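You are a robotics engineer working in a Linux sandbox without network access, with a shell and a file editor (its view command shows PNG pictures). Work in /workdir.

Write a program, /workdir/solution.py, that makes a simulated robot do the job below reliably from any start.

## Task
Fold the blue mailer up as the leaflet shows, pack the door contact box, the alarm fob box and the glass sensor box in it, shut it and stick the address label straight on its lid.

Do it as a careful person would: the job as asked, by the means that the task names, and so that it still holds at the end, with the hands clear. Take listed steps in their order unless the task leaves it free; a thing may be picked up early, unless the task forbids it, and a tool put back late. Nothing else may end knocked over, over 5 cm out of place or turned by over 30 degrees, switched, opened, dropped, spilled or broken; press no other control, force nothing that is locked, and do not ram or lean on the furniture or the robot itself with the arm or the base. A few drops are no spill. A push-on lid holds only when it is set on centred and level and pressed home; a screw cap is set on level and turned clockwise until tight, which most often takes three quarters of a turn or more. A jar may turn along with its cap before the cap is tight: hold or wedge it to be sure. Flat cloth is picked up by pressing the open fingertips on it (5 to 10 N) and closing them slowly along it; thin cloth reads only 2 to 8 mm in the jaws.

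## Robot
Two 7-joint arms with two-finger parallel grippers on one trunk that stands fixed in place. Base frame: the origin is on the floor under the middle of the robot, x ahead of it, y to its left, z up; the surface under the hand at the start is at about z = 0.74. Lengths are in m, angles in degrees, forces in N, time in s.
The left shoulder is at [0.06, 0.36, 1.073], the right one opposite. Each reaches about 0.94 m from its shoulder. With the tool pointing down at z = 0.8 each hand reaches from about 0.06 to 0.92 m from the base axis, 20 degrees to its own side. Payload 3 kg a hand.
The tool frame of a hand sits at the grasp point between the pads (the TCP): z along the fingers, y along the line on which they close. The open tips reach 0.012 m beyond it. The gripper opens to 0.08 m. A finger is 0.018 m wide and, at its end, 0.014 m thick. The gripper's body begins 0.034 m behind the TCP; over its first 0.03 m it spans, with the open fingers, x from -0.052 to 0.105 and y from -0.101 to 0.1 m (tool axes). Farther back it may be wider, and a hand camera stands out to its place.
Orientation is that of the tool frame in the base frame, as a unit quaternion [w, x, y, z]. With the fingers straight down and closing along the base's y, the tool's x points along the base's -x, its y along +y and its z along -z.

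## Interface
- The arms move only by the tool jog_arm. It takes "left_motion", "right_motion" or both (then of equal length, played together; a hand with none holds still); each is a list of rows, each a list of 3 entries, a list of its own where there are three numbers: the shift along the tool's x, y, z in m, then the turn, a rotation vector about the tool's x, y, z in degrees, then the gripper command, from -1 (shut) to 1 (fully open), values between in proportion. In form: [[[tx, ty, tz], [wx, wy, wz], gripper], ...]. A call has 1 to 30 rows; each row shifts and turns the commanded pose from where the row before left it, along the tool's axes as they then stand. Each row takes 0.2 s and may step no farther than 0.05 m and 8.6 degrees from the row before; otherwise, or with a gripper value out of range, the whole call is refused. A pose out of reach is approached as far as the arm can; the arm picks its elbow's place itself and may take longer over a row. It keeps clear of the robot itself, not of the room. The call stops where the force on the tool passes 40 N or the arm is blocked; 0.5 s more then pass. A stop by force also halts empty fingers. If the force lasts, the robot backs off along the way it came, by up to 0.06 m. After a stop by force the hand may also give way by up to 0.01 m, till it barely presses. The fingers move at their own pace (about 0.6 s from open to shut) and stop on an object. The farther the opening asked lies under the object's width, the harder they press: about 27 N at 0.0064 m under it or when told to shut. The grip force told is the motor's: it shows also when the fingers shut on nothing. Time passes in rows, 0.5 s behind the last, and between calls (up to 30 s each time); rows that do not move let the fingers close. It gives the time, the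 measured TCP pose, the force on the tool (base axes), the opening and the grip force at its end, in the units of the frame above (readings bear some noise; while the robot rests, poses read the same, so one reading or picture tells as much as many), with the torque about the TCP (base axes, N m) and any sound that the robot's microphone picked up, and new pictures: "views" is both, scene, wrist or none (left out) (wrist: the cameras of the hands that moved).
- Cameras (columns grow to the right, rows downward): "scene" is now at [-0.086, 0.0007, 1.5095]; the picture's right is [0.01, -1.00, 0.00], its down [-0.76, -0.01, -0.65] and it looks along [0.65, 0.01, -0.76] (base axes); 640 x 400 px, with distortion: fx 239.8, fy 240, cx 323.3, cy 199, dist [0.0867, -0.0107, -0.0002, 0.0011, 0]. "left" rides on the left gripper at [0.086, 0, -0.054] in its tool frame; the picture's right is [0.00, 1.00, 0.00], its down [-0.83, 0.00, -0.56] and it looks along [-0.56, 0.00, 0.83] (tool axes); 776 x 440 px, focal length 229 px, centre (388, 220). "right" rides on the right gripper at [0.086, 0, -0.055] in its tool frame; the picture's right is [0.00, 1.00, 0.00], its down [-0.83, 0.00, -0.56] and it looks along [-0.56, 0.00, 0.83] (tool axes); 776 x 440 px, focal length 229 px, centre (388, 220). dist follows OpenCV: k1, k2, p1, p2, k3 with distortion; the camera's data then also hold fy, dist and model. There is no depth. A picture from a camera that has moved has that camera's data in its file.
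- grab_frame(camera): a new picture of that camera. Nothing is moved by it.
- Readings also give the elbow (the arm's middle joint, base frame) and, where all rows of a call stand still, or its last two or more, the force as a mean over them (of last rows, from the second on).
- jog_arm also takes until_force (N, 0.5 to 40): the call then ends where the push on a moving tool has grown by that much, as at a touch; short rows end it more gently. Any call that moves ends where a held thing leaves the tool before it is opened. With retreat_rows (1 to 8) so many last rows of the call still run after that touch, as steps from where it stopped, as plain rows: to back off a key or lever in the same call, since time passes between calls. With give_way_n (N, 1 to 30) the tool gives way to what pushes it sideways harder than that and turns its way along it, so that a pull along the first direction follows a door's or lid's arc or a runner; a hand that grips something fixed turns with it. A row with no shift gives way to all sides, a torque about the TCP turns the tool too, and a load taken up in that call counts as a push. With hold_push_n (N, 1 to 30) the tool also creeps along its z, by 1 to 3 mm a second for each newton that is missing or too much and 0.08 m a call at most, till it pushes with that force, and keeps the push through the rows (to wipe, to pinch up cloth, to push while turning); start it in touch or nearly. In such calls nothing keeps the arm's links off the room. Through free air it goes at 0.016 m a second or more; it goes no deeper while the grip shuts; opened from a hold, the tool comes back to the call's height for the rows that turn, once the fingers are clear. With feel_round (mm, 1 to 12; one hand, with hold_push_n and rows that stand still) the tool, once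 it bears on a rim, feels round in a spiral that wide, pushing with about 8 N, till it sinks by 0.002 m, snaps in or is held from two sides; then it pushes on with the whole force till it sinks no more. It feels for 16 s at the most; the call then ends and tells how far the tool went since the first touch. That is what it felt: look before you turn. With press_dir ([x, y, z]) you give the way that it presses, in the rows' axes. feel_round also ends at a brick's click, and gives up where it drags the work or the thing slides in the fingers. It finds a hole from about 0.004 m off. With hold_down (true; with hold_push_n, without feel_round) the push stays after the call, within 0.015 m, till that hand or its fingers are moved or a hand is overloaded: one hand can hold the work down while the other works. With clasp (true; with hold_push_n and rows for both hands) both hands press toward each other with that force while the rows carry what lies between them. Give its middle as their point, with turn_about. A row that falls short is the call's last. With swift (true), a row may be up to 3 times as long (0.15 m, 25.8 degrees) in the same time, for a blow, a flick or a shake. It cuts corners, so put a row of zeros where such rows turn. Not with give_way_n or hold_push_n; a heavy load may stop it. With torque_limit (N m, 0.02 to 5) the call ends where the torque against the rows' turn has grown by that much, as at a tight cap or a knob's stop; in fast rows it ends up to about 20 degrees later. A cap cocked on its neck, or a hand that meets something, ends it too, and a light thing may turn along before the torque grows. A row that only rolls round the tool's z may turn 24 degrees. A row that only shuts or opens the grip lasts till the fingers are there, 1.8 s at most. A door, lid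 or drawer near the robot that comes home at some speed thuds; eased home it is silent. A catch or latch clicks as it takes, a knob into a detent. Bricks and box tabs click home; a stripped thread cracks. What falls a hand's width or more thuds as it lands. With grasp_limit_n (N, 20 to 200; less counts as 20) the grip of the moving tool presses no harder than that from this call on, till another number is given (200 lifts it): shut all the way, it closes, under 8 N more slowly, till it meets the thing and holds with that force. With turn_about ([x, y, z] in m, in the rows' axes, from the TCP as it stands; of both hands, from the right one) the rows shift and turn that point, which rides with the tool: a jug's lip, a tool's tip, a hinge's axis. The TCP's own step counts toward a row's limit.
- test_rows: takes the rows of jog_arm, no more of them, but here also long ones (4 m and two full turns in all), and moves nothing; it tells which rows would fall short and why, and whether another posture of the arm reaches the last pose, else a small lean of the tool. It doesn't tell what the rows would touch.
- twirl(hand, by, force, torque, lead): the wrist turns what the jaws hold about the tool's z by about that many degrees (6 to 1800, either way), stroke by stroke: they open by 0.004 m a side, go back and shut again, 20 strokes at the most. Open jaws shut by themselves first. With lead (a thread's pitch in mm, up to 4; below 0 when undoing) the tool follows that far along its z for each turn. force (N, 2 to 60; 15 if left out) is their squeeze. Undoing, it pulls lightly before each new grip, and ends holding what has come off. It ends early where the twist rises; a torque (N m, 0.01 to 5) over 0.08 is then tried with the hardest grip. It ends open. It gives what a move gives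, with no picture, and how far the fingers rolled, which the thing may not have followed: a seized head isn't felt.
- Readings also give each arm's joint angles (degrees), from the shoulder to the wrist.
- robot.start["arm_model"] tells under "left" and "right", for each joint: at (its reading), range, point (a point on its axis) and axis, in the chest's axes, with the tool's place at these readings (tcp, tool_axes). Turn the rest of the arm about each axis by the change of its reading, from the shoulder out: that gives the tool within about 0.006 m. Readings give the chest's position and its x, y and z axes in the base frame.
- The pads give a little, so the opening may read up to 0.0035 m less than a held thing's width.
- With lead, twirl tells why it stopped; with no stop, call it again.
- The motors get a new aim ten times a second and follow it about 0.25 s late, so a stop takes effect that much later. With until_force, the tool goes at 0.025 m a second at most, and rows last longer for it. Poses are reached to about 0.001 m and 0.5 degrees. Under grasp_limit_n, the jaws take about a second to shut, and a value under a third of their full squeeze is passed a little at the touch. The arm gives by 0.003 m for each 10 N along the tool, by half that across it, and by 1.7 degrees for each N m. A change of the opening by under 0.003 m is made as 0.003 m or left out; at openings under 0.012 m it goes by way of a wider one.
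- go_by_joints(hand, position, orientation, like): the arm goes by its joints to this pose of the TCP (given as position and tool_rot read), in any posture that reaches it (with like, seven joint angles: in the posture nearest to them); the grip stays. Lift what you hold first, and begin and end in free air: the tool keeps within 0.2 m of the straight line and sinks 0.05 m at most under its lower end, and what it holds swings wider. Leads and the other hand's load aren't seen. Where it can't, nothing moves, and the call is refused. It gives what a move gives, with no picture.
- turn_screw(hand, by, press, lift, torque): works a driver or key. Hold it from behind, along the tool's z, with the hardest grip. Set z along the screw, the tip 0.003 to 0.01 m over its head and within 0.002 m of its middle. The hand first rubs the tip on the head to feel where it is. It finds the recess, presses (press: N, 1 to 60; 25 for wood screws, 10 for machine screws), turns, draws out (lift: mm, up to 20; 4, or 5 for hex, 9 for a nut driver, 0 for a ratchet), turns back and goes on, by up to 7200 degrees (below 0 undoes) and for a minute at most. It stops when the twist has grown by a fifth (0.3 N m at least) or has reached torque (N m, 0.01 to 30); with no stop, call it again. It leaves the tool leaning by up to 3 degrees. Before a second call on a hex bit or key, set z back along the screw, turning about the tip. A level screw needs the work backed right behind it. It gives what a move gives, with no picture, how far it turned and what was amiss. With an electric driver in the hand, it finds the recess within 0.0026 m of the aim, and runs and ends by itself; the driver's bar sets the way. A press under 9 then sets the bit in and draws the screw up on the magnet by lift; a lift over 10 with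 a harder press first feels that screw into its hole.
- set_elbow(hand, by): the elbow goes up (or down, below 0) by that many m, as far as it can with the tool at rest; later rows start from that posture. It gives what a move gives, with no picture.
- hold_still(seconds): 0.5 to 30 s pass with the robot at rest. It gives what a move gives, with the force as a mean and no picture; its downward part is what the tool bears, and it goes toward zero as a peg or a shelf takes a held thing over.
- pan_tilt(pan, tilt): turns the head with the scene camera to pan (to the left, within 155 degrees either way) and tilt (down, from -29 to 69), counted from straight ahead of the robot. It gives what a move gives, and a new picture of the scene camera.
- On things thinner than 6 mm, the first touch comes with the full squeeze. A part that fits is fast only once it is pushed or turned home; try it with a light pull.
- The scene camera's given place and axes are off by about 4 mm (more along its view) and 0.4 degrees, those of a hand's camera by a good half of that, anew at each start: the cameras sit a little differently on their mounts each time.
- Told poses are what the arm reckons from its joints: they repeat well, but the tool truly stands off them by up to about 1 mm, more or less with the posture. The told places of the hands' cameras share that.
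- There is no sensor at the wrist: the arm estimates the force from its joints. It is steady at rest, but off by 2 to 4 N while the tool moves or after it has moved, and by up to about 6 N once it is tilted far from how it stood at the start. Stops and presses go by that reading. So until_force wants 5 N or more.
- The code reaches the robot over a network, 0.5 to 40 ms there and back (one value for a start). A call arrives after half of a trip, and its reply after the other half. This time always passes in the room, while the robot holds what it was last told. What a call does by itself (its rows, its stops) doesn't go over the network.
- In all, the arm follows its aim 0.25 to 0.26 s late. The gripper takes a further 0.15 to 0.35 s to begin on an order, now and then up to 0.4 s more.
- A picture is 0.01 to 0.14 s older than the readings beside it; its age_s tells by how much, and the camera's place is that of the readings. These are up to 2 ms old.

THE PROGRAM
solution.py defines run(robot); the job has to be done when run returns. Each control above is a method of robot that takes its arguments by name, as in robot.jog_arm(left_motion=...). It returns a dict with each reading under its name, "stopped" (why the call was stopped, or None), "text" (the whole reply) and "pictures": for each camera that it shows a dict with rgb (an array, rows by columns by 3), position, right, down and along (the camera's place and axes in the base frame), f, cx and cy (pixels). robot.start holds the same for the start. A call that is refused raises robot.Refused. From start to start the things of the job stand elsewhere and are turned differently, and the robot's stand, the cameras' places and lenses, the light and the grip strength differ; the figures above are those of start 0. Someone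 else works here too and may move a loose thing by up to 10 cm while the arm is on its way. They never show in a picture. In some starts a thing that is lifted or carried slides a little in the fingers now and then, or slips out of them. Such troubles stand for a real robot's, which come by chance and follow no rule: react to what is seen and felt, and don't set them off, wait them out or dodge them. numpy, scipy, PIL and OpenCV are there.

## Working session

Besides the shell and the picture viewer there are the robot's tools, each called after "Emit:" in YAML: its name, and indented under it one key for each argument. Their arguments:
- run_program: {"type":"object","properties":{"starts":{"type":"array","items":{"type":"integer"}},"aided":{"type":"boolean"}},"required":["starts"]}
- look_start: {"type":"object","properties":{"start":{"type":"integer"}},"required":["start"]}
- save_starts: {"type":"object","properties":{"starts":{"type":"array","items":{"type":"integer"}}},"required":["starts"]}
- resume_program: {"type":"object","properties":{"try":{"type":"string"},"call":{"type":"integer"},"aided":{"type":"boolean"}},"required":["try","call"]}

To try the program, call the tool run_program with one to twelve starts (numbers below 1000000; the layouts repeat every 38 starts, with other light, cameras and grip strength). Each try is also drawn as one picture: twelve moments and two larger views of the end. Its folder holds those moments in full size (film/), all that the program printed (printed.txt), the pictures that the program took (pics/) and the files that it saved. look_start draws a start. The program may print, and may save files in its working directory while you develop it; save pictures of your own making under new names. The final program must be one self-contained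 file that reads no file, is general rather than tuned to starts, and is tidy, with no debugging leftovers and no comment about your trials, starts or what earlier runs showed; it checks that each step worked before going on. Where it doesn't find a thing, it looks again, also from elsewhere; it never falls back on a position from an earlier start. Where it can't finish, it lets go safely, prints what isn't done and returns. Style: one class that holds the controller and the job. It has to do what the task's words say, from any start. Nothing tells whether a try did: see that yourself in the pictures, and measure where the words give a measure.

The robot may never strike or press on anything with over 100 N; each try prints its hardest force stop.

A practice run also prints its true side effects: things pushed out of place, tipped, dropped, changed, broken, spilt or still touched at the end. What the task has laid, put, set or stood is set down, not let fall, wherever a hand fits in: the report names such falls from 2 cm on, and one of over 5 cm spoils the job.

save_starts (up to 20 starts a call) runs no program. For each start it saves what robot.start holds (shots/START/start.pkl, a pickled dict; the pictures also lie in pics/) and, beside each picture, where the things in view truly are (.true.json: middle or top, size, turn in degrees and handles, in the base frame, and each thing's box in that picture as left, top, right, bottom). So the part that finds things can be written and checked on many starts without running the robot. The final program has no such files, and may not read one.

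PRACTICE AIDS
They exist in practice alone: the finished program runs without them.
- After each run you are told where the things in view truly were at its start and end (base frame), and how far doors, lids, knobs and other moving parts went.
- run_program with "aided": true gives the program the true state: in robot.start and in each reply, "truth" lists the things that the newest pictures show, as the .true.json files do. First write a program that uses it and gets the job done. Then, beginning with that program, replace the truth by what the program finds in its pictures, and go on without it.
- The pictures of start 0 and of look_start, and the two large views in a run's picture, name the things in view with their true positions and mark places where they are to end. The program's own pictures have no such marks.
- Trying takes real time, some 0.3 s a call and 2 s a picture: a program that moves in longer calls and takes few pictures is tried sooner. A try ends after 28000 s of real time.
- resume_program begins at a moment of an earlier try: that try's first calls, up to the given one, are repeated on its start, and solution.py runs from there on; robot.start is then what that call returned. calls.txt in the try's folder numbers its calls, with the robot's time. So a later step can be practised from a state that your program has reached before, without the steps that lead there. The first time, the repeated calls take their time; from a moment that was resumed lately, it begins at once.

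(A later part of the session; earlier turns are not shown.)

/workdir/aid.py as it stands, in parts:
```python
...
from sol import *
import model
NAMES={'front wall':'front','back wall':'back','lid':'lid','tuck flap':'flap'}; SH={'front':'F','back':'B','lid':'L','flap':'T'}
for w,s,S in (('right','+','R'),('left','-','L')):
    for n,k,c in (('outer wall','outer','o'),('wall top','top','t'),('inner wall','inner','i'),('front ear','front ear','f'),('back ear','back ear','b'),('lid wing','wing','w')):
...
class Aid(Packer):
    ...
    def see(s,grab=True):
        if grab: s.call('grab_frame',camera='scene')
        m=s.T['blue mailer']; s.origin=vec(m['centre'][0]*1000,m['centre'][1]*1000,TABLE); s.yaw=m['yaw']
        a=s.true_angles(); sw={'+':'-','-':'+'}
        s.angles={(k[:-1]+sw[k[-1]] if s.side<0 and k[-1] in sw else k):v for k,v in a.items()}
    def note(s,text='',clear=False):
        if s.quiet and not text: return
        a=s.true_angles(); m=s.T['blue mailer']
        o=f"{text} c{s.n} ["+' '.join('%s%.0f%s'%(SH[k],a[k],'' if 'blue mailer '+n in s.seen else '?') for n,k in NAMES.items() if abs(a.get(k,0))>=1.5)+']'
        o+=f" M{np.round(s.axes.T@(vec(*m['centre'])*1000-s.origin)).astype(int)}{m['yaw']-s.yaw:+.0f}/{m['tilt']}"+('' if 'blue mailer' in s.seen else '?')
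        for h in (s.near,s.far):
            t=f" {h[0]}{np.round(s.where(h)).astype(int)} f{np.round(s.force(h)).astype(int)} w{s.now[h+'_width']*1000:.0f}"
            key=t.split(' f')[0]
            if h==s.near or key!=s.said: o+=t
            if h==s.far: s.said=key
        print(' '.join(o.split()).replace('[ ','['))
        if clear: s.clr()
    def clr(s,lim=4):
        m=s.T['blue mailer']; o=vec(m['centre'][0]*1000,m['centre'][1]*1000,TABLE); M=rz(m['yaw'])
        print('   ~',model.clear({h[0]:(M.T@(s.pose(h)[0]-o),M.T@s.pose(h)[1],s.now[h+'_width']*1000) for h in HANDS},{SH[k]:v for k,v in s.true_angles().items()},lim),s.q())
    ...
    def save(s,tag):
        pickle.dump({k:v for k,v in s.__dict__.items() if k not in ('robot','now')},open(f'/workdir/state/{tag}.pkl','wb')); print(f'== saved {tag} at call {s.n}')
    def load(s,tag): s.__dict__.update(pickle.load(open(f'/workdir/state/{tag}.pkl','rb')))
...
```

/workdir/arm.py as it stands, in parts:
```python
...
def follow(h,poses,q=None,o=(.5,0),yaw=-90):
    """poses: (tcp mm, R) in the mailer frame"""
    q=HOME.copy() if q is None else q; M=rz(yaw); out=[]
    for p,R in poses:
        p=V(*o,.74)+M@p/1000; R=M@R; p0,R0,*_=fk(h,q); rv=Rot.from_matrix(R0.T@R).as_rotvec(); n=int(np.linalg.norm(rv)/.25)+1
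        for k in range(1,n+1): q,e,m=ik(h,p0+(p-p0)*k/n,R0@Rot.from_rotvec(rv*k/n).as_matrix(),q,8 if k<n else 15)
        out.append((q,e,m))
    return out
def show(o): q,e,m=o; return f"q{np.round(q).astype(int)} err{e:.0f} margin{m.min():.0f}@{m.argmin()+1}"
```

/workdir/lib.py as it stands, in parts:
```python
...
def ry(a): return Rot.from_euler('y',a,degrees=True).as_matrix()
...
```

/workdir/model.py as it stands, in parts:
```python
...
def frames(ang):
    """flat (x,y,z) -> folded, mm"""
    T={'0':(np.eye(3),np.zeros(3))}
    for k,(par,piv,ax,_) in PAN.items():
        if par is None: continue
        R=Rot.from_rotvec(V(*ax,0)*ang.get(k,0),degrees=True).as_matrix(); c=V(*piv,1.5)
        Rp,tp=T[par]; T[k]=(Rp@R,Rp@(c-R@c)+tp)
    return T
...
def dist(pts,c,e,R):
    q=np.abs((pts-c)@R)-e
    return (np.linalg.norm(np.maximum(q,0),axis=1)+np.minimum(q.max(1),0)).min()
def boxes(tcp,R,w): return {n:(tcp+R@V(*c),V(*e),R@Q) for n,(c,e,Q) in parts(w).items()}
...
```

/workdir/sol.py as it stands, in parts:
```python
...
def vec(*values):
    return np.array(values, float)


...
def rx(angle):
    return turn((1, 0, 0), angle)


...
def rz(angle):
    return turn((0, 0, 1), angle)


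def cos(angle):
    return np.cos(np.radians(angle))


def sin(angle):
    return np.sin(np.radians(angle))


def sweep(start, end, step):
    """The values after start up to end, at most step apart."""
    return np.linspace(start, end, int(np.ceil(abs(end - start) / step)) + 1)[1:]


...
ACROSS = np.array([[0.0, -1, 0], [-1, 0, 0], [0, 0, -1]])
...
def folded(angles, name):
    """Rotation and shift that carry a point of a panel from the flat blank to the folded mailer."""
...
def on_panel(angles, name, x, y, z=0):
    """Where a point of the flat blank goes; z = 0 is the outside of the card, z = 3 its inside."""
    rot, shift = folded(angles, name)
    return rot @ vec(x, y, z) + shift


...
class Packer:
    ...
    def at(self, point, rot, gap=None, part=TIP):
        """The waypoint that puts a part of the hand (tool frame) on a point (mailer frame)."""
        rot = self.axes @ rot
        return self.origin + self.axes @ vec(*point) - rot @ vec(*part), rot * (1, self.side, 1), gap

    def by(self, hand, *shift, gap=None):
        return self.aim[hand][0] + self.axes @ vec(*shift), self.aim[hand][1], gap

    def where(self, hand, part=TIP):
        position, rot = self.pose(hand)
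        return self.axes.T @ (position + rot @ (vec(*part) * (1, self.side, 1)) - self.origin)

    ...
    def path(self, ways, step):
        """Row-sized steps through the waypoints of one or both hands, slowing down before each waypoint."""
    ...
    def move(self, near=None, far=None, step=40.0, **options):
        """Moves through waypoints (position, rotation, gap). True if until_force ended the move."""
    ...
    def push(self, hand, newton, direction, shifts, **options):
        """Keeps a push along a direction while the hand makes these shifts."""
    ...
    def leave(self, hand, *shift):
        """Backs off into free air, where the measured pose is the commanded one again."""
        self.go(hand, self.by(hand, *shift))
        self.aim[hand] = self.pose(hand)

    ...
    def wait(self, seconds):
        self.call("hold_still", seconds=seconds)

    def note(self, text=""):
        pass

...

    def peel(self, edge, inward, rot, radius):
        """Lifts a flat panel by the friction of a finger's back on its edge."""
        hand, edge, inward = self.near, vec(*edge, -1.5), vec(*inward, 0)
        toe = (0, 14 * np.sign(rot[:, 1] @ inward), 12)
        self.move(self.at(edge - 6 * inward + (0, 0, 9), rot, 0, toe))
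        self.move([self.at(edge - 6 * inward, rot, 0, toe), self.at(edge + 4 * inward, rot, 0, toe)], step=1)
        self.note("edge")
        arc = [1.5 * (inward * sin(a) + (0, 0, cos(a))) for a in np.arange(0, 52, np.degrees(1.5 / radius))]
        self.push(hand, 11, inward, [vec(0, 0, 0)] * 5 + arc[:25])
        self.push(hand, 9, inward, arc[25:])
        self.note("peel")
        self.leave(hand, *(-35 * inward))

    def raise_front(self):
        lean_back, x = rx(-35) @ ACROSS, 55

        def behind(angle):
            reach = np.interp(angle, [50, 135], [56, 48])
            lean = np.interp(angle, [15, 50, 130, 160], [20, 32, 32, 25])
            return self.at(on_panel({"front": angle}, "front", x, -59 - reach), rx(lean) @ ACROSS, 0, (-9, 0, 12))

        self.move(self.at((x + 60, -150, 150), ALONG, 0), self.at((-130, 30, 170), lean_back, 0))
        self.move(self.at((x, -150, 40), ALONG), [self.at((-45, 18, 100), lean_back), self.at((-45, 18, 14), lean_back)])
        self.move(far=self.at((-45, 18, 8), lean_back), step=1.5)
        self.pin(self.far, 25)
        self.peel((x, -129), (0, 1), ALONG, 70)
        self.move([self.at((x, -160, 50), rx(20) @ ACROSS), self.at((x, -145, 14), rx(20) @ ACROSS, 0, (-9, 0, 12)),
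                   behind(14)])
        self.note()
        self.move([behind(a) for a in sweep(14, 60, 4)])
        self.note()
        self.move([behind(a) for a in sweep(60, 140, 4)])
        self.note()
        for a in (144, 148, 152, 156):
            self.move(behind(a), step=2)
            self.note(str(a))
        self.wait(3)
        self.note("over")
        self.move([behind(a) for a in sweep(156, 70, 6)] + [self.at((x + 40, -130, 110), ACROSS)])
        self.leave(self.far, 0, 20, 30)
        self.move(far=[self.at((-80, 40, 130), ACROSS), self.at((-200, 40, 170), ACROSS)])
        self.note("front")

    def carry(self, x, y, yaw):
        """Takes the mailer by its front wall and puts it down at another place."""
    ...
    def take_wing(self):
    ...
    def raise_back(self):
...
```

Emit:
run_program:
  starts: [37]
  aided: true

```text
start 37: the program ran to its end; ended at 21 s after 19 calls; force stops 1, the hardest at 40 N; side effects: none; picture: runs/028_start37/film.png
truly, at the start (base frame, m): blue mailer middle [0.575, -0.014, 0.741], turned -118.0 degrees; door contact box middle [0.558, 0.391, 0.753], turned 24.0 degrees; blue mailer inside top [0.578, -0.016, 0.743], turned -118.0 degrees; alarm fob box middle [0.522, 0.46, 0.752], turned 27.0 degrees; glass sensor box middle [0.487, 0.53, 0.753], turned 30.0 degrees; address label middle [0.544, -0.32, 0.815], turned -125.0 degrees; yellow pick tray middle [0.522, 0.46, 0.746], turned 27.0 degrees; blue mailer right outer wall middle [0.514, -0.128, 0.741], turned to -0.0 degrees (shut 90.0, open 0.0); blue mailer right wall top middle [0.496, -0.162, 0.741], turned to 0.0 degrees (shut 90.0, open 0.0); blue mailer right front ear middle [0.438, -0.073, 0.741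], turned to -0.0 degrees (shut 90.0, open 0.0); blue mailer right inner wall middle [0.478, -0.196, 0.741], turned to 0.0 degrees (shut 90.0, open 0.0); blue mailer right back ear middle [0.602, -0.161, 0.741], turned to 0.0 degrees (shut 90.0, open 0.0); blue mailer front wall middle [0.492, 0.03, 0.741], turned to 0.0 degrees (shut 90.0, open 0.0); blue mailer back wall middle [0.658, -0.059, 0.741], turned to -0.0 degrees (shut 90.0, open 0.0); blue mailer right lid wing middle [0.689, -0.198, 0.741], turned to 0.0 degrees (shut 90.0, open 0.0); blue mailer left front ear middle [0.547, 0.132, 0.741], turned to -0.0 degrees (shut 90.0, open 0.0)
truly, at the end (base frame, m): blue mailer middle [0.575, -0.014, 0.741], turned -118.0 degrees; door contact box middle [0.558, 0.391, 0.753], turned 24.0 degrees; blue mailer inside top [0.578, -0.016, 0.743], turned -118.0 degrees; alarm fob box middle [0.522, 0.46, 0.752], turned 27.0 degrees; glass sensor box middle [0.487, 0.53, 0.753], turned 30.0 degrees; address label middle [0.544, -0.32, 0.815], turned -125.0 degrees; blue mailer front wall middle [0.492, 0.03, 0.741], turned to 0.0 degrees (shut 90.0, open 0.0); blue mailer left front ear middle [0.547, 0.132, 0.741], turned to -0.0 degrees (shut 90.0, open 0.0); blue mailer left outer wall middle [0.635, 0.1, 0.741], turned to -0.0 degrees (shut 90.0, open 0.0); blue mailer right front ear middle [0.438, -0.073, 0.741], turned to -0.0 degrees (shut 90.0, open 0.0); blue mailer left wall top middle [0.654, 0.134, 0.741], turned to 0.0 degrees (shut 90.0, open 0.0); blue mailer left inner wall middle [0.672, 0.168, 0.741], turned to 0.0 degrees (shut 90.0, open 0.0); blue mailer right outer wall middle [0.514, -0.128, 0.741], turned to -0.0 degrees (shut 90.0,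 open 0.0); blue mailer left back ear middle [0.712, 0.045, 0.741], turned to 0.0 degrees (shut 90.0, open 0.0); blue mailer back wall middle [0.658, -0.059, 0.741], turned to -0.0 degrees (shut 90.0, open 0.0); blue mailer right wall top middle [0.496, -0.162, 0.741], turned to 0.0 degrees (shut 90.0, open 0.0)
truly, parts that move: blue mailer right outer wall turns from 90 (shut) to 0 (open) degrees: -0 at the start, -0 to -0 on the way, -0 at the end; blue mailer right wall top turns from 90 (shut) to 0 (open) degrees: 0 at the start, 0 to 0 on the way, 0 at the end; blue mailer right front ear turns from 90 (shut) to 0 (open) degrees: -0 at the start, -0 to -0 on the way, -0 at the end; blue mailer right inner wall turns from 90 (shut) to 0 (open) degrees: 0 at the start, 0 to 0 on the way, 0 at the end; blue mailer right back ear turns from 90 (shut) to 0 (open) degrees: 0 at the start, 0 to 0 on the way, 0 at the end; blue mailer front wall turns from 90 (shut) to 0 (open) degrees: 0 at the start, 0 to 0 on the way, 0 at the end; blue mailer back wall turns from 90 (shut) to 0 (open) degrees: -0 at the start, -0 to -0 on the way, -0 at the end; blue mailer right lid wing turns from 90 (shut) to 0 (open) degrees: 0 at the start, 0 to 0 on the way, 0 at the end
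above [  55.2 -165.     3.6] [ 1.5  0.5 -0.3] 5.7 None
2 [  55.5 -165.2    1.4] [2.2 0.5 0.3] 7.0 None
1 [  55.2 -165.     0.5] [1.7 0.4 0.1] 8.0 None
0.5 [  55.3 -165.     0.6] [1.7 0.4 0.2] 8.7 None
0 [  55.3 -165.     0.1] [ 2.5 -0.3  1.5] 9.5 None
-0.5 [  55.3 -165.     0.1] [ 2.5 -0.2  1.7] 10.2 None
-1 [  55.3 -165.     0.1] [ 2.3 -0.6  2.8] 10.9 None
-1.5 [  55.3 -165.     0.1] [ 2.5 -1.8  5.7] 11.7 None
-2 [  55.3 -165.     0.1] [ 2.5 -1.7  5.6] 12.4 None
left [  55.3 -165.5    3.6] [ 1.2  0.6 -1. ] 13.3 None
above [  54.8 -165.1    2.8] [ 2.1 -0.9 -0.5] 14.1 None
True
until [  55.2 -165.1    0.1] [ 0.9 -0.4  0.4] 16.3 stopped in row 8 (left hand): the force on the tool changed by as much as was asked; the commanded pose now lies on the row's line, as far along as the tool got
left [  54.6 -164.7    6.7] [ 0.3 -0.1 -1. ] 17.3 None
above [  55.1 -164.9    0.8] [-0.5 -0.2 -0.7] 18.0 None
push [  55.2 -164.6    0.1] [ 0.  -0.4  4.5] 19.3 None
TROUBLE stopped in row 4 (left hand): the force on the tool passed its limit at 40 N (the readings are from after the stop); the commanded pose is now the measured one [48, 20, 200]
at c17 [] M[0 0 1]+0/0 l[55 -163 0] f[0 0 -1] w0 r[-94 -19 307] f[0 0 -1] w80
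   ~ l.tip+/tab 0, l.tip-/tab 0 l[20,28,9,140,-18,13,-73] r[45,-2,-14,123,-1,59,31]
```

```bash
cd /workdir; python - <<'E'
import re
s=open('sol.py').read()
a=s.index("    def peel("); b=s.index("    def raise_front(")
s=s[:a]+'''    def peel(self, edge, inward, rot, radius):
        """Lifts a flat panel by the friction of a finger's back on its edge."""
        hand, edge, inward = self.near, vec(*edge, 0), vec(*inward, 0)
        toe = (0, 14 * np.sign(rot[:, 1] @ inward), 12)
        self.move(self.at(edge - 5 * inward + (0, 0, 4), rot, 0, toe))
        self.move(self.by(hand, 0, 0, -9), step=0.5, until_force=5)
        self.note("table")
        self.move([self.by(hand, *(inward + (0, 0, 0.5))), self.by(hand, *(12 * inward + (0, 0, 0.5)))], step=1, until_force=6)
        self.note("edge")
        arc = [1.5 * (inward * sin(a) + (0, 0, cos(a))) for a in np.arange(0, 52, np.degrees(1.5 / radius))]
        self.push(hand, 11, inward, [vec(0, 0, 0)] * 5 + arc[:25])
        self.push(hand, 9, inward, arc[25:])
        self.note("peel")
        self.leave(hand, *(-35 * inward))

'''+s[b:]
open('sol.py','w').write(s)
s=open('aid.py').read()
s=s.replace('''t=f" {h[0]}{np.round(s.where(h)).astype(int)}''','''t=f" {h[0]}{np.round(s.where(h),1)}''').replace("import model\n","import model\nnp.set_printoptions(suppress=True)\n")
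s=s.replace(".replace('[ ','['))",".replace('[ ','[').replace('. ',' ').replace('.]',']').replace(' ]',']'))")
open('aid.py','w').write(s)
E
cat > solution.py <<'E'
import sys; sys.path.insert(0,'/workdir')
from aid import *
@main
def run(b):
    b.see(False); b.side=-1 if b.yaw<-90 else 1
    b.raise_front(); b.see(); b.carry(490,30,-90); b.clr(); b.side=-1; b.see(); b.save('front')
    b.take_wing(); b.clr(); b.save('wing'); b.raise_back(); b.see(); b.note('end',True); b.save('back')
E
```

```text
(no output)
```

Emit:
run_program:
  starts: [37]
  aided: true

```text
start 37: the program ran to its end; ended at 164 s after 61 calls; force stops 0; side effects: post box right inner is still touched; picture: runs/029_start37/film.png
truly, at the start (base frame, m): blue mailer middle [0.575, -0.014, 0.741], turned -118.0 degrees; door contact box middle [0.558, 0.391, 0.753], turned 24.0 degrees; blue mailer inside top [0.578, -0.016, 0.743], turned -118.0 degrees; alarm fob box middle [0.522, 0.46, 0.752], turned 27.0 degrees; glass sensor box middle [0.487, 0.53, 0.753], turned 30.0 degrees; address label middle [0.544, -0.32, 0.815], turned -125.0 degrees; yellow pick tray middle [0.522, 0.46, 0.746], turned 27.0 degrees; blue mailer right outer wall middle [0.514, -0.128, 0.741], turned to -0.0 degrees (shut 90.0, open 0.0); blue mailer right wall top middle [0.496, -0.162, 0.741], turned to 0.0 degrees (shut 90.0, open 0.0); blue mailer right front ear middle [0.438, -0.073, 0.741], turned to -0.0 degrees (shut 90.0, open 0.0); blue mailer right inner wall middle [0.478, -0.196, 0.741], turned to 0.0 degrees (shut 90.0, open 0.0); blue mailer right back ear middle [0.602, -0.161, 0.741], turned to 0.0 degrees (shut 90.0, open 0.0); blue mailer front wall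 middle [0.492, 0.03, 0.741], turned to 0.0 degrees (shut 90.0, open 0.0); blue mailer back wall middle [0.658, -0.059, 0.741], turned to -0.0 degrees (shut 90.0, open 0.0); blue mailer right lid wing middle [0.689, -0.198, 0.741], turned to 0.0 degrees (shut 90.0, open 0.0); blue mailer left front ear middle [0.547, 0.132, 0.741], turned to -0.0 degrees (shut 90.0, open 0.0)
truly, at the end (base frame, m): blue mailer middle [0.485, 0.03, 0.742], turned -88.0 degrees; door contact box middle [0.558, 0.391, 0.753], turned 24.0 degrees; blue mailer inside top [0.489, 0.03, 0.743], turned -88.0 degrees; alarm fob box middle [0.522, 0.46, 0.752], turned 27.0 degrees; glass sensor box middle [0.487, 0.53, 0.753], turned 30.0 degrees; address label middle [0.544, -0.32, 0.815], turned -125.0 degrees; blue mailer right inner wall middle [0.492, -0.176, 0.741], turned to 0.2 degrees (shut 90.0, open 0.0); blue mailer right wall top middle [0.491, -0.138, 0.741], turned to -0.2 degrees (shut 90.0, open 0.0); blue mailer left lid wing middle [0.578, 0.142, 0.863], turned to -4.3 degrees (shut 90.0, open 0.0); blue mailer right outer wall middle [0.489, -0.099, 0.742], turned to -0.0 degrees (shut 90.0, open 0.0); blue mailer right front ear middle [0.422, -0.088, 0.775], turned to -12.2 degrees (shut 90.0, open 0.0); blue mailer right back ear middle [0.56, -0.083, 0.774], turned to -14.7 degrees (shut 90.0, open 0.0); blue mailer left back ear middle [0.552, 0.148, 0.774], turned to -14.7 degrees (shut 90.0, open 0.0); label feeder middle [0.575, -0.342, 0.777], turned -125.0 degrees; blue mailer right lid wing middle [0.583, -0.075, 0.864], turned to 0.2 degrees (shut 90.0, open 0.0); blue mailer tuck flap middle [0.618, 0.034, 0.944], turned to 0.1 degrees (shut 90.0, open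 0.0)
truly, parts that move: blue mailer right outer wall turns from 90 (shut) to 0 (open) degrees: -0 at the start, -4.8 to 2.2 on the way, -0 at the end; blue mailer right wall top turns from 90 (shut) to 0 (open) degrees: 0 at the start, -0.2 to 1.3 on the way, -0.2 at the end; blue mailer right front ear turns from 90 (shut) to 0 (open) degrees: -0 at the start, -27.9 to -0 on the way, -12.2 at the end; blue mailer right inner wall turns from 90 (shut) to 0 (open) degrees: 0 at the start, 0 to 2.2 on the way, 0.2 at the end; blue mailer right back ear turns from 90 (shut) to 0 (open) degrees: 0 at the start, -34.4 to 1.3 on the way, -14.7 at the end; blue mailer front wall turns from 90 (shut) to 0 (open) degrees: 0 at the start, 0 to 147.2 on the way, 85.5 at the end; blue mailer back wall turns from 90 (shut) to 0 (open) degrees: -0 at the start, -0 to 84.8 on the way, 81.6 at the end; blue mailer right lid wing turns from 90 (shut) to 0 (open) degrees: 0 at the start, 0 to 0.2 on the way, 0.2 at the end
] w0
156 c17 [F146 Rf-25 Lf-25] M[1 4 1]-2/0 l[54.4 -23.6 24.5] f[2 -7 13] w0
over c18 [F147 Rf-28 Lf-28] M[1 4 1]-2/0 l[54.5 -23.1 23.8] f[2 -6 12] w0
front c21 [F86 Rf-12 Lf-12] M[1 4 2]-2/0 l[94.8 -129 109.6] f[0 0 -1] w0 r[-199.5 41.1 170.1] f[0 0 -1] w0
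carry c28 [F86 Rf-12 Lf-12] M[0 -4 2]+0/0 l[39.8 -63.3 112.8] f[0 0 -2] w40 r[-239.3 27.6 169.9] f[-1 0 0] w0
   ~  l[58,9,-18,144,6,28,-56] r[50,3,-32,140,3,37,44]
== saved front at call 29
table c35 [F86? Rf-12? Lf-12?] M[1 2 2]+0/0 l[164.4 198.3 0.1] f[0 2 2] w0 r[-60.7 201.6 5.3] f[-4 -6 24] w0
edge c36 [F86? Rf-12? Lf-12?] M[1 2 2]+0/0 l[159.1 198.3 0.9] f[2 2 -1] w0
peel c38 [F86? Rf-12? Lf-12? Lw56] M[1 2 2]+0/0 l[131.8 199.4 52] f[6 -3 2] w0 r[-60.9 201.9 5.3] f[-4 -6 23] w0
under c40 [F86? Rf-12? Lf-12? Lw60] M[1 2 2]+0/0 l[69.6 206.8 53.7] f[4 0 -3] w80
pinch c42 [F86? Rf-12? Lf-12? Lw60] M[1 2 2]+0/0 l[102.5 206.6 34.3] f[1 0 -3] w3 r[-60.8 202 5.3] f[-4 -7 26] w0
   ~ l.tip+/Lw 1, l.tip-/Lw -2 l[21,55,-13,78,45,72,-18] r[24,38,-1,98,23,41,-84]
== saved wing at call 44
15 c48 [F86? B8 L7 Ro2 Rf-12 Lf-12? Lw51] M[0 2 7]+1/3 l[105.1 194.1 69.8] f[-1 3 -4] w3 r[-223.9 0.4 4.7] f[-1 -4 19] w50
30 c49 [F86? B18 L13 Rf-12 Lf-12? Lw44] M[0 -1 11]+2/4 l[108.8 173.1 99.7] f[1 3 -3] w3 r[-223.2 0.6 4.8] f[-1 -4 19] w50
60 c50 [F86? B53 L8 Rf-12 Lf-12? Lw25] M[0 -2 5]+2/2 l[116.9 118.3 137.5] f[0 3 -5] w3 r[-223.1 0.6 4.8] f[1 -6 21] w50
100 c51 [F86? B53? Rf-12 Lf-12?] M[0 -2 2]+2/0 l[121 44.5 148.1] f[0 4 -3] w3
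135 c52 [F86? B53? L-29 Rf-12 Lf-12 Lw-20] M[0 -3 2]+2/0 l[118.7 7.7 133.3] f[2 -3 9] w3 r[-223 0.7 4.8] f[1 -6 21] w50
147 c53 [F86? B53? L-38 Ro-2 Rf-12 Rb-4 Lf-12 Lb-4 Lw-26] M[0 -3 3]+2/1 l[118 -0.9 124] f[2 -3 16] w3
152 c54 [F86? B53? L-40 Ro-3 Ri2 Rf-12 Rb-12 Lf-12 Lb-12 Lw-27] M[0 -3 3]+2/1 l[117.7 -6.4 120.2] f[2 -2 20] w3 r[-223.1 0.7 4.8] f[1 -5 20] w50
157 c55 [F86? B53? L-40? Ro-5 Ri2 Rf-12 Rb-22 Lf-12 Lb-22 Lw-27] M[0 -3 4]+2/1 l[118 -15.9 115.7] f[4 -5 24] w3
over c56 [F86? B53? L-40? Ro-5 Ri2 Rf-12 Rb-34 Lf-12 Lb-34 Lw-28] M[0 -3 4]+2/1 l[117.7 -17 112.2] f[2 -4 14] w3
back c60 [F86? B82? L-17? Rf-12 Rb-15 Lf-12? Lb-15 Lw-4] M[0 -1 2]+2/0 l[176.7 107.5 159.1] f[-2 0 -4] w40 r[-223.3 1 4.8] f[-1 -6 21] w50
end c61 [F86? B82? L-17? Rf-12 Rb-15 Lf-12? Lb-15 Lw-4] M[0 0 2]+0/0 l[172.8 114.6 159.1] f[-2 0 -4] w40 r[-223.2 -5.8 4.8] f[-1 -6 21] w50
   ~ r.tip+/tab 3, r.tip+/Ri 0, r.tip-/tab 3, r.tip-/Ri 0 l[0,34,-5,110,67,90,-126] r[41,27,-16,139,-9,20,-55]
== saved back at call 61
```

```bash
cd /workdir; cat > t2.py <<'E'
import sol,model,numpy as np,itertools
from sol import *
base={'F':86,'B':82,'L':-17,'Rf':-12,'Rb':-15,'Rw':-4}
def dists(tcp,R,ang,w=0,pan=None):
    T=model.frames(ang); B=model.boxes(tcp,R,w); D={}
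    for k in pan or model.PAN:
        P=model.FILL[k]@T[k][0].T+T[k][1]
        for n,b in B.items(): D[n,k]=model.dist(P,*b)-1.5
    for n,b in B.items(): D[n,'tab']=b[0][2]-np.abs(b[2][2])@b[1]
    return D
def place(k,ang,r,z,R):
    Rp,t=model.frames(ang)[k]; sg=1 if k[1]=='b' else -1
    p=Rp@vec(90+r,sg*(59+z),0)+t; n=-Rp[:,2]
    h=25
    for i in range(6):
        tcp=p+n*h-R@vec(0,0,12); D=dists(tcp,R,ang,pan=[k]); d=min(v for (a,b),v in D.items() if b==k and a[:3] in('tip','fin','roo'))
        h-=d*.9
    return h,tcp
if __name__=='__main__':
  for th in (-15,10,40,90,130,160):
    res=[]
    for psi,lam,r,z in itertools.product((0,30,50,70,90),(15,25,35,42),(42,),(30,42)):
        ang=dict(base,Rb=th); R=rz(psi)@rx(lam)@ACROSS
        h,tcp=place('Rb',ang,r,z,R); D=dists(tcp,R,ang,pan=['B','L','Rw','Rb','F','Ro'])
        D={k:v for k,v in D.items() if not(k[1]=='Rb' and k[0][:3] in('tip','fin','roo'))}
        m=min(D,key=D.get); res.append((round(D[m]),psi,lam,z,round(h),m))
    res.sort(reverse=True); print(th); [print('  ',x) for x in res[:7]]
E
time python t2.py
```

```text
-15
   (-8, 70, 35, 30, 43, ('rear', 'Rw'))
   (-9, 70, 42, 30, 44, ('rear', 'Rw'))
   (-10, 50, 42, 30, 49, ('rear', 'Rw'))
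   (-12, 90, 42, 30, 31, ('rear', 'Rw'))
   (-12, 90, 25, 30, 31, ('rear', 'Rw'))
   (-13, 90, 35, 30, 31, ('rear', 'Rw'))
   (-14, 50, 35, 30, 48, ('body', 'Rw'))
10
   (-1, 70, 42, 42, 20, ('rear', 'Rw'))
   (-2, 90, 42, 42, 15, ('rear', 'Rw'))
   (-2, 70, 42, 30, 28, ('rear', 'Rw'))
   (-2, 50, 42, 42, 34, ('rear', 'Rw'))
   (-3, 90, 35, 42, 16, ('rear', 'Rw'))
   (-4, 70, 35, 42, 20, ('rear', 'Rw'))
   (-4, 50, 42, 30, 40, ('rear', 'Rw'))
40
   (20, 30, 35, 42, 24, ('body', 'F'))
   (18, 70, 42, 42, 16, ('cam', 'tab'))
   (16, 70, 35, 30, 17, ('rear', 'Rw'))
   (14, 70, 35, 42, 16, ('body', 'Rw'))
   (14, 50, 35, 42, 16, ('body', 'F'))
   (14, 50, 35, 30, 22, ('rear', 'Rw'))
   (13, 50, 42, 42, 16, ('body', 'F'))
90
   (26, 0, 15, 42, 14, ('cam', 'F'))
   (20, 0, 25, 42, 14, ('cam', 'F'))
   (18, 0, 42, 42, 14, ('arm', 'F'))
   (18, 0, 35, 30, 19, ('arm', 'F'))
   (17, 0, 35, 42, 14, ('cam', 'F'))
   (16, 0, 15, 30, 20, ('body', 'Rb'))
   (15, 0, 25, 30, 19, ('cam', 'F'))
130
   (27, 0, 15, 42, 16, ('cam', 'F'))
   (21, 0, 25, 42, 15, ('cam', 'F'))
   (20, 0, 15, 30, 16, ('body', 'Rb'))
   (17, 0, 42, 42, 14, ('arm', 'F'))
   (17, 0, 35, 42, 15, ('cam', 'F'))
   (16, 0, 25, 30, 15, ('cam', 'F'))
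   (15, 0, 35, 30, 15, ('arm', 'F'))
160
   (13, 0, 15, 42, 12, ('rear', 'L'))
   (7, 0, 15, 30, 12, ('cam', 'F'))
   (5, 0, 25, 42, 11, ('cam', 'F'))
   (1, 0, 42, 42, 10, ('arm', 'F'))
   (1, 0, 35, 42, 10, ('cam', 'F'))
   (0, 0, 35, 30, 10, ('arm', 'F'))
   (0, 0, 25, 30, 11, ('cam', 'F'))
real	0m3.544s
user	0m3.494s
sys	0m0.082s
```

```bash
cd /workdir; cat > t3.py <<'E'
from t2 import *
from scipy.optimize import minimize
def ev(x,th,w=0,verbose=False):
    ang=dict(base,Rb=th); R=rz(x[0])@rx(x[1])@ry(x[2])@ACROSS
    Rp,t=model.frames(ang)['Rb']; n=-Rp[:,2]
    r,z=x[3],x[4]
    tip=Rp@vec(90+r,59+z,0)+t+n*(abs(n@R[:,0])*9+abs(n@R[:,1])*14)
    D=dists(tip-R@vec(0,0,12),R,ang,pan=['B','L','Rw','Rb','F','Ro'])
    D={k:(v+8 if(k[1]=='Rb' and k[0][:3] in('tip','fin','roo')) else v) for k,v in D.items()}
    ks=sorted(D,key=D.get)
    if verbose: print(th,np.round(x),np.round(tip),[(k,round(D[k])) for k in ks[:4]])
    v=np.array(list(D.values())); return np.log(np.exp(-v/1.5).sum())*1.5
rng=np.random.default_rng(0)
for th in (-15,):
  for i in range(8):
    x0=[rng.uniform(0,110),rng.uniform(20,50),rng.uniform(-25,25),44,40]
    o=minimize(ev,x0,args=(th,),method='Powell',bounds=[(-30,130),(0,70),(-50,50),(35,47),(10,46)],options=dict(maxfev=400,xtol=.5))
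    ev(o.x,th,verbose=True)
E
time python t3.py
```

```text
-15 [ 94.  35. -22.  45.  35.] [130.  89.  33.] [(('tip+', 'Rb'), 1), (('rear', 'Rw'), 2), (('body', 'Rw'), 6), (('fin+', 'Rb'), 9)]
-15 [14. 41.  7. 38. 37.] [125.  82.  36.] [(('tip+', 'Rb'), 0), (('tip-', 'Rb'), 0), (('rear', 'Rw'), 4), (('fin-', 'Rb'), 5)]
-15 [-2. 45.  5. 38. 43.] [124.  84.  41.] [(('tip+', 'Rb'), 1), (('tip-', 'Rb'), 1), (('cam', 'Ro'), 4), (('fin+', 'Rb'), 4)]
-15 [ 70.  40. -27.  42.  40.] [128.  87.  38.] [(('tip+', 'Rb'), 0), (('cam', 'tab'), 3), (('tip-', 'Rb'), 3), (('fin-', 'Rb'), 6)]
-15 [10. 42. 28. 42. 43.] [128.  87.  41.] [(('tip+', 'Rb'), 1), (('cam', 'tab'), 2), (('tip-', 'Rb'), 3), (('rear', 'Rw'), 4)]
-15 [36. 47.  1. 38. 44.] [124.  86.  42.] [(('tip+', 'Rb'), 1), (('rear', 'Rw'), 3), (('tip-', 'Rb'), 3), (('fin-', 'Rb'), 5)]
-15 [ 94.  35. -21.  45.  32.] [130.  88.  30.] [(('tip+', 'Rb'), 1), (('rear', 'Rw'), 2), (('body', 'Rw'), 8), (('cam', 'tab'), 8)]
-15 [-5. 42. 16. 44. 43.] [130.  85.  42.] [(('tip-', 'Rb'), 0), (('tip+', 'Rb'), 1), (('cam', 'Ro'), 5), (('fin+', 'Rb'), 5)]
real	0m12.860s
user	0m12.956s
sys	0m0.048s
```

```bash
cd /workdir; cat > t3.py <<'E'
from t2 import *
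from scipy.optimize import minimize
def ev(x,th,w=80,verbose=False):
    ang=dict(base,Rb=th); R=rz(x[0])@rx(x[1])@ry(x[2])@ACROSS
    Rp,t=model.frames(ang)['Rb']; n=-Rp[:,2]
    r,z=x[3],x[4]
    tip=Rp@vec(90+r,59+z,0)+t+n*(abs(n@R[:,0])*9+abs(n@R[:,1])*7)
    D=dists(tip-R@vec(0,47,12),R,ang,80,pan=['B','L','Rw','Rb','F','Ro','Rf'])
    D={k:(v+15 if(k[1]=='Rb' and k[0] in('tip+','fin+','root+')) else v) for k,v in D.items()}
    ks=sorted(D,key=D.get)
    if verbose: print(th,np.round(x),np.round(tip),[(k,round(D[k])) for k in ks[:5]])
    v=np.array(list(D.values())); return np.log(np.exp(-v/1.5).sum())*1.5
rng=np.random.default_rng(0)
for th in (-15,):
  for i in range(6):
    x0=[rng.uniform(0,110),rng.uniform(20,50),rng.uniform(-25,25),44,40]
    o=minimize(ev,x0,args=(th,),method='Powell',bounds=[(-30,130),(0,70),(-50,50),(35,45),(10,42)],options=dict(maxfev=400,xtol=.5))
    ev(o.x,th,verbose=True)
for th in (-15,10,40,90,130,160):
  for x in ([45,np.interp(th,[10,100],[33,15]),0,42,36],[np.interp(th,[10,100],[60,0]),np.interp(th,[10,100],[33,15]),0,42,36]): ev(x,th,verbose=True)
E
time python t3.py
```

```text
-15 [ 32.  44. -15.  41.  42.] [128.  82.  40.] [(('tip+', 'Rb'), 8), (('cam', 'tab'), 12), (('rear', 'Rw'), 12), (('body', 'Rw'), 13), (('fin+', 'Rb'), 15)]
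-15 [17. 42.  4. 40. 42.] [126.  83.  40.] [(('tip+', 'Rb'), 8), (('body', 'Rw'), 9), (('rear', 'Rw'), 10), (('cam', 'tab'), 10), (('fin+', 'Rb'), 13)]
-15 [ 31.  41. -20.  40.  34.] [126.  81.  33.] [(('tip+', 'Rb'), 7), (('cam', 'tab'), 11), (('rear', 'Rw'), 11), (('body', 'Rw'), 11), (('body', 'B'), 11)]
-15 [ 43.  44. -26.  41.  40.] [128.  82.  39.] [(('tip+', 'Rb'), 7), (('cam', 'tab'), 12), (('body', 'Rw'), 15), (('fin+', 'Rb'), 15), (('rear', 'Rw'), 16)]
-15 [88. 37.  7. 45. 37.] [131.  85.  36.] [(('body', 'Rw'), 10), (('cam', 'tab'), 11), (('rear', 'Rw'), 12), (('fin+', 'Rb'), 12), (('tip+', 'Rb'), 13)]
-15 [11. 42.  2. 41. 42.] [127.  83.  40.] [(('tip+', 'Rb'), 8), (('body', 'Rw'), 9), (('cam', 'tab'), 11), (('rear', 'Rw'), 12), (('fin+', 'Rb'), 13)]
-15 [45. 33.  0. 42. 36.] [128.  85.  34.] [(('rear', 'Rw'), 0), (('body', 'Rw'), 3), (('tip+', 'Rb'), 8), (('fin+', 'Rb'), 11), (('body', 'Rb'), 18)]
-15 [60. 33.  0. 42. 36.] [128.  85.  34.] [(('rear', 'Rw'), -2), (('body', 'Rw'), 4), (('tip+', 'Rb'), 9), (('fin+', 'Rb'), 10), (('body', 'Rb'), 20)]
10 [45. 33.  0. 42. 36.] [133.  67.  37.] [(('rear', 'Rw'), -2), (('fin+', 'Rb'), 10), (('tip+', 'Rb'), 10), (('body', 'Rw'), 17), (('body', 'Rb'), 22)]
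10 [60. 33.  0. 42. 36.] [133.  66.  37.] [(('rear', 'Rw'), -7), (('fin+', 'Rb'), 10), (('tip+', 'Rb'), 11), (('body', 'Rw'), 15), (('body', 'Rb'), 22)]
40 [45. 27.  0. 42. 36.] [128.  44.  40.] [(('rear', 'Rw'), 2), (('fin+', 'Rb'), 10), (('tip+', 'Rb'), 13), (('body', 'Rw'), 23), (('body', 'Rb'), 23)]
40 [40. 27.  0. 42. 36.] [128.  44.  40.] [(('rear', 'Rw'), 6), (('fin+', 'Rb'), 10), (('tip+', 'Rb'), 12), (('body', 'Rb'), 23), (('body', 'Rw'), 26)]
90 [45. 17.  0. 42. 36.] [102.  22.  43.] [(('rear', 'Rw'), -1), (('body', 'Rw'), 11), (('tip+', 'Rb'), 15), (('fin+', 'Rb'), 18), (('body', 'F'), 20)]
90 [ 7. 17.  0. 42. 36.] [99. 22. 43.] [(('fin+', 'Rb'), 14), (('tip+', 'Rb'), 15), (('cam', 'Rf'), 20), (('body', 'Rb'), 23), (('root+', 'Rb'), 28)]
130 [45. 15.  0. 42. 36.] [71. 25. 43.] [(('body', 'Rw'), -14), (('rear', 'Rw'), -5), (('rear', 'L'), -1), (('root-', 'Rw'), 12), (('body', 'L'), 13)]
130 [ 0. 15.  0. 42. 36.] [72. 24. 43.] [(('tip+', 'Rb'), 15), (('cam', 'Rf'), 18), (('fin+', 'Rb'), 19), (('cam', 'F'), 22), (('body', 'Rb'), 24)]
160 [45. 15.  0. 42. 36.] [54. 39. 41.] [(('body', 'Rw'), -29), (('rear', 'L'), -14), (('rear', 'Rw'), -12), (('body', 'L'), -5), (('wrist', 'Rw'), 2)]
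160 [ 0. 15.  0. 42. 36.] [54. 39. 41.] [(('cam', 'Rf'), 6), (('cam', 'F'), 8), (('rear', 'Rw'), 10), (('rear', 'L'), 10), (('tip+', 'Rb'), 15)]
real	0m12.160s
user	0m12.092s
sys	0m0.071s
```

```bash
cd /workdir; cat >> sol.py <<'E'

    def ear_finger(self, wall, angle):
        """The near hand, open, with its inner finger against the outside of an ear. The wall gives way meanwhile."""
        angles = {wall: self.angles[wall] - np.interp(angle, [90, 160], [0, 18]), wall + " ear+": angle}
        if wall == "front":
            rot, y = ACROSS, -59 - 42
        else:
            rot, y = rz(np.interp(angle, [10, 70], [15, 0])) @ rx(np.interp(angle, [10, 90], [42, 18])) @ ACROSS, 59 + 42
        outward = -folded(angles, wall + " ear+")[0][:, 2]
        thick = np.abs(outward @ rot) @ (9, 7, 0)
        return self.at(on_panel(angles, wall + " ear+", 131, y, -thick), rot, 80, (0, 47, 12))

    def fold_ear(self, wall, last=165):
        start = self.angles[wall + " ear+"] - 8
        position, rot, gap = self.ear_finger(wall, start)
        out = self.axes @ vec(40, 0, 0)
        self.move([(position + 2 * out + (0, 0, 40), rot, gap), (position + out, rot, gap), (position, rot, gap)])
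        self.note("behind")
        for a, b in ((start, 30), (30, 90), (90, 130), (130, 150), (150, last)):
            self.move([self.ear_finger(wall, a) for a in sweep(a, b, 6)])
            self.note(str(b))
        self.wait(2)
        self.note("over")
        self.move([self.ear_finger(wall, a) for a in sweep(last, 80, 8)])
        self.move(self.by(self.near, 50, 0, 0))
        self.note("ear")
E
cat > solution.py <<'E'
import sys; sys.path.insert(0,'/workdir')
from aid import *
@main
def run(b):
    b.load('back'); b.see(); b.note('start')
    b.move(b.by(b.near,50,0,0))
    b.move(b.at((250,50,110),rx(30)@ACROSS,80)); b.see()
    b.fold_ear('back'); b.see(); b.note('',True); b.fold_ear('front'); b.see(); b.note('end',True); b.save('ears1')
E
```

```text
(no output)
```

Emit:
resume_program:
  try: "029_start37"
  call: 61
  aided: true

```text
start 37: the program ran to its end; ended at 181 s after 10 calls; force stops 1, the hardest at 46 N; side effects: post box right inner is still touched; post box right front ear is still touched; picture: runs/030_start37/film.png
truly, at the start (base frame, m): blue mailer middle [0.575, -0.014, 0.741], turned -118.0 degrees; door contact box middle [0.558, 0.391, 0.753], turned 24.0 degrees; blue mailer inside top [0.578, -0.016, 0.743], turned -118.0 degrees; alarm fob box middle [0.522, 0.46, 0.752], turned 27.0 degrees; glass sensor box middle [0.487, 0.53, 0.753], turned 30.0 degrees; address label middle [0.544, -0.32, 0.815], turned -125.0 degrees; yellow pick tray middle [0.522, 0.46, 0.746], turned 27.0 degrees; blue mailer right outer wall middle [0.514, -0.128, 0.741], turned to -0.0 degrees (shut 90.0, open 0.0); blue mailer right wall top middle [0.496, -0.162, 0.741], turned to 0.0 degrees (shut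 90.0, open 0.0); blue mailer right front ear middle [0.438, -0.073, 0.741], turned to -0.0 degrees (shut 90.0, open 0.0); blue mailer right inner wall middle [0.478, -0.196, 0.741], turned to 0.0 degrees (shut 90.0, open 0.0); blue mailer right back ear middle [0.602, -0.161, 0.741], turned to 0.0 degrees (shut 90.0, open 0.0); blue mailer front wall middle [0.492, 0.03, 0.741], turned to 0.0 degrees (shut 90.0, open 0.0); blue mailer back wall middle [0.658, -0.059, 0.741], turned to -0.0 degrees (shut 90.0, open 0.0); blue mailer right lid wing middle [0.689, -0.198, 0.741], turned to 0.0 degrees (shut 90.0, open 0.0); blue mailer left front ear middle [0.547, 0.132, 0.741], turned to -0.0 degrees (shut 90.0, open 0.0)
truly, at the end (base frame, m): blue mailer middle [0.445, -0.021, 0.743], turned -81.0 degrees; door contact box middle [0.558, 0.391, 0.753], turned 24.0 degrees; blue mailer inside top [0.449, -0.02, 0.744], turned -81.0 degrees; alarm fob box middle [0.522, 0.46, 0.752], turned 27.0 degrees; glass sensor box middle [0.487, 0.53, 0.753], turned 30.0 degrees; address label middle [0.544, -0.32, 0.815], turned -125.0 degrees; blue mailer right wall top middle [0.471, -0.187, 0.742], turned to -0.3 degrees (shut 90.0, open 0.0); blue mailer right inner wall middle [0.478, -0.224, 0.741], turned to 0.3 degrees (shut 90.0, open 0.0); blue mailer right outer wall middle [0.465, -0.148, 0.742], turned to 0.7 degrees (shut 90.0, open 0.0); blue mailer left back ear middle [0.506, 0.104, 0.773], turned to -25.4 degrees (shut 90.0, open 0.0); blue mailer right back ear middle [0.537, -0.124, 0.772], turned to -10.5 degrees (shut 90.0, open 0.0); blue mailer left lid wing middle [0.558, 0.102, 0.844], turned to -33.0 degrees (shut 90.0, open 0.0); blue mailer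 right front ear middle [0.398, -0.146, 0.775], turned to -9.5 degrees (shut 90.0, open 0.0); blue mailer left inner wall middle [0.412, 0.183, 0.742], turned to 0.0 degrees (shut 90.0, open 0.0); blue mailer left wall top middle [0.418, 0.145, 0.743], turned to -0.1 degrees (shut 90.0, open 0.0); blue mailer left outer wall middle [0.424, 0.106, 0.743], turned to -1.5 degrees (shut 90.0, open 0.0)
truly, parts that move: blue mailer right outer wall turns from 90 (shut) to 0 (open) degrees: -0 at the start, -4.8 to 5.4 on the way, 0.7 at the end; blue mailer right wall top turns from 90 (shut) to 0 (open) degrees: 0 at the start, -0.3 to 2 on the way, -0.3 at the end; blue mailer right front ear turns from 90 (shut) to 0 (open) degrees: -0 at the start, -27.9 to -0 on the way, -9.5 at the end; blue mailer right inner wall turns from 90 (shut) to 0 (open) degrees: 0 at the start, 0 to 2.2 on the way, 0.3 at the end; blue mailer right back ear turns from 90 (shut) to 0 (open) degrees: 0 at the start, -34.4 to 1.3 on the way, -10.5 at the end; blue mailer front wall turns from 90 (shut) to 0 (open) degrees: 0 at the start, 0 to 147.2 on the way, 85.5 at the end; blue mailer back wall turns from 90 (shut) to 0 (open) degrees: -0 at the start, -0 to 84.8 on the way, 81.6 at the end; blue mailer right lid wing turns from 90 (shut) to 0 (open) degrees: 0 at the start, 0 to 0.2 on the way, 0.2 at the end
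start c62 [F86? B82? L-17? Rf-12 Rb-15 Lf-12? Lb-15 Lw-4] M[0 0 2]+0/0 l[172.8 114.6 158.9] f[-2 0 -4] w40 r[-223.3 -5.8 4.8] f[-1 -6 21] w50
behind c66 [F86? B82? L-17? Rf-12 Rb-15 Lf-12? Lb-45 Lw-26] M[-7 -11 2]+3/0 l[176.6 101.8 40.2] f[14 4 2] w79 r[-226.3 -5.7 4.8] f[-7 -4 21] w50
30 c67 [F86? B82? L-17? Rf-12 Rb-15 Lf-12? Lb-32 Lw-16] M[-9 -24 3]+6/1 l[184.9 63.3 45.4] f[18 4 2] w78 r[-226.6 -5.8 4.8] f[-8 -5 22] w50
90 c68 [F86? B82? L-17? Ro5 Rt2 Rf-13 Rb-4 Lf-12? Lb-59 Lw-68] M[-37 -58 20]+15/9 l[157 27 52.1] f[29 3 9] w79 r[-229.7 -5.4 4.7] f[-16 -2 22] w50
TROUBLE stopped in row 4 (left hand): the force on the tool passed its limit at 46 N (the readings are from after the stop); the commanded pose is now the measured one [49, 8, 364, 200]
at c69 [F86? B82? L-17? Rf-10 Rb-10 Lo-2 Lf-12? Lb-25 Lw-33] M[-50 -42 3]+7/1 l[150.7 29.1 54.1] f[0 1 0] w80 r[-231.4 -5.4 5.1] f[0 0 1] w50
   ~ l.body/Lw 0, l.tip-/Lb 2, r.body/Rf -9, r.tip+/tab 3, r.tip+/Rt -0, r.tip+/Ri -0, r.tip-/tab 3, r.tip-/Ri -1 l[26,28,8,125,131,-16,-100] r[39,27,-16,140,-9,19,-57]
```

```bash
cd /workdir; cat > t3.py <<'E'
from t2 import *
import arm
def pose(th):
    ang=dict(base,Rb=th); ang['B']-=np.interp(th,[90,160],[0,18])
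    psi=np.interp(th,[15,95],[90,0])
    R=ry(np.interp(th,[10,95],[39,0]))@rx(np.interp(th,[15,95,160],[0,15,22]))@rz(psi)@ACROSS
    Rp,t=model.frames(ang)['Rb']; n=-Rp[:,2]
    r,z=np.interp(th,[0,90],[45,42]),38
    tip=Rp@vec(90+r,59+z,0)+t+n*(abs(n@R[:,0])*9+abs(n@R[:,1])*7)
    return ang,tip-R@vec(0,-47,12),R,tip
P=[]
for th in (-28,-15,10,30,50,70,90,130,160,170):
    ang,tcp,R,tip=pose(th); P.append((tcp,R))
    D=dists(tcp,R,ang,80,pan=['B','L','Rw','Rb','F','Ro','Rf','Lw'])
    ks=sorted(D,key=D.get); print(th,np.round(tip),[(k,round(D[k])) for k in ks[:5]])
for o in arm.follow('right',P,o=(.49,.03)): print(arm.show(o))
E
python t3.py
```

```text
-28 [125.  94.  35.] [(('tip-', 'Rb'), -5), (('fin-', 'Rb'), 0), (('body', 'Rw'), 7), (('cam', 'tab'), 14), (('root-', 'Rb'), 14)]
-15 [131.  85.  36.] [(('tip-', 'Rb'), -4), (('fin-', 'Rb'), 2), (('body', 'Rw'), 11), (('cam', 'tab'), 15), (('root-', 'Rb'), 16)]
10 [136.  67.  39.] [(('tip-', 'Rb'), 0), (('fin-', 'Rb'), 7), (('body', 'Rw'), 13), (('cam', 'tab'), 18), (('root-', 'Rb'), 20)]
30 [133.  51.  41.] [(('tip-', 'Rb'), 0), (('fin-', 'Rb'), 8), (('body', 'Rw'), 11), (('fin+', 'Rf'), 15), (('root+', 'Rf'), 16)]
50 [125.  38.  43.] [(('tip-', 'Rb'), 0), (('fin-', 'Rb'), 8), (('fin+', 'F'), 12), (('tip+', 'F'), 15), (('root+', 'F'), 16)]
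70 [113.  28.  44.] [(('tip-', 'Rb'), 0), (('fin-', 'Rb'), 7), (('root-', 'Rb'), 18), (('body', 'F'), 21), (('body', 'Rb'), 24)]
90 [99. 23. 45.] [(('tip-', 'Rb'), 0), (('fin-', 'Rb'), 7), (('root-', 'Rb'), 17), (('body', 'Rb'), 24), (('cam', 'F'), 26)]
130 [72. 33. 50.] [(('tip-', 'Rb'), 1), (('fin-', 'Rb'), 12), (('cam', 'F'), 16), (('root-', 'Rb'), 25), (('arm', 'F'), 29)]
160 [54. 55. 46.] [(('cam', 'F'), -7), (('tip-', 'Rb'), 0), (('fin-', 'Rb'), 15), (('tip+', 'B'), 16), (('tip-', 'B'), 16)]
170 [50. 61. 43.] [(('cam', 'F'), -10), (('tip-', 'Rb'), 0), (('tip+', 'B'), 8), (('tip-', 'B'), 8), (('fin-', 'Rb'), 14)]
q[-36  52  53 134   1   7 -89] err0 margin40@6
q[-38  51  54 136   0   6 -88] err0 margin38@4
q[-40  50  55 140   0   4 -88] err0 margin34@4
q[-28  39  49 143   0   0 -61] err0 margin31@4
q[ -5  30  34 142   1  -2 -27] err0 margin31@6
q[ 27  26   8 138   1   1   6] err0 margin34@6
q[ 55  29 -16 132   0   8  36] err0 margin41@6
q[ 66  33 -25 128   0   8  47] err0 margin41@6
q[ 68  38 -27 123   0   7  48] err0 margin40@6
q[ 67  39 -26 121   0   8  48] err0 margin41@6
```

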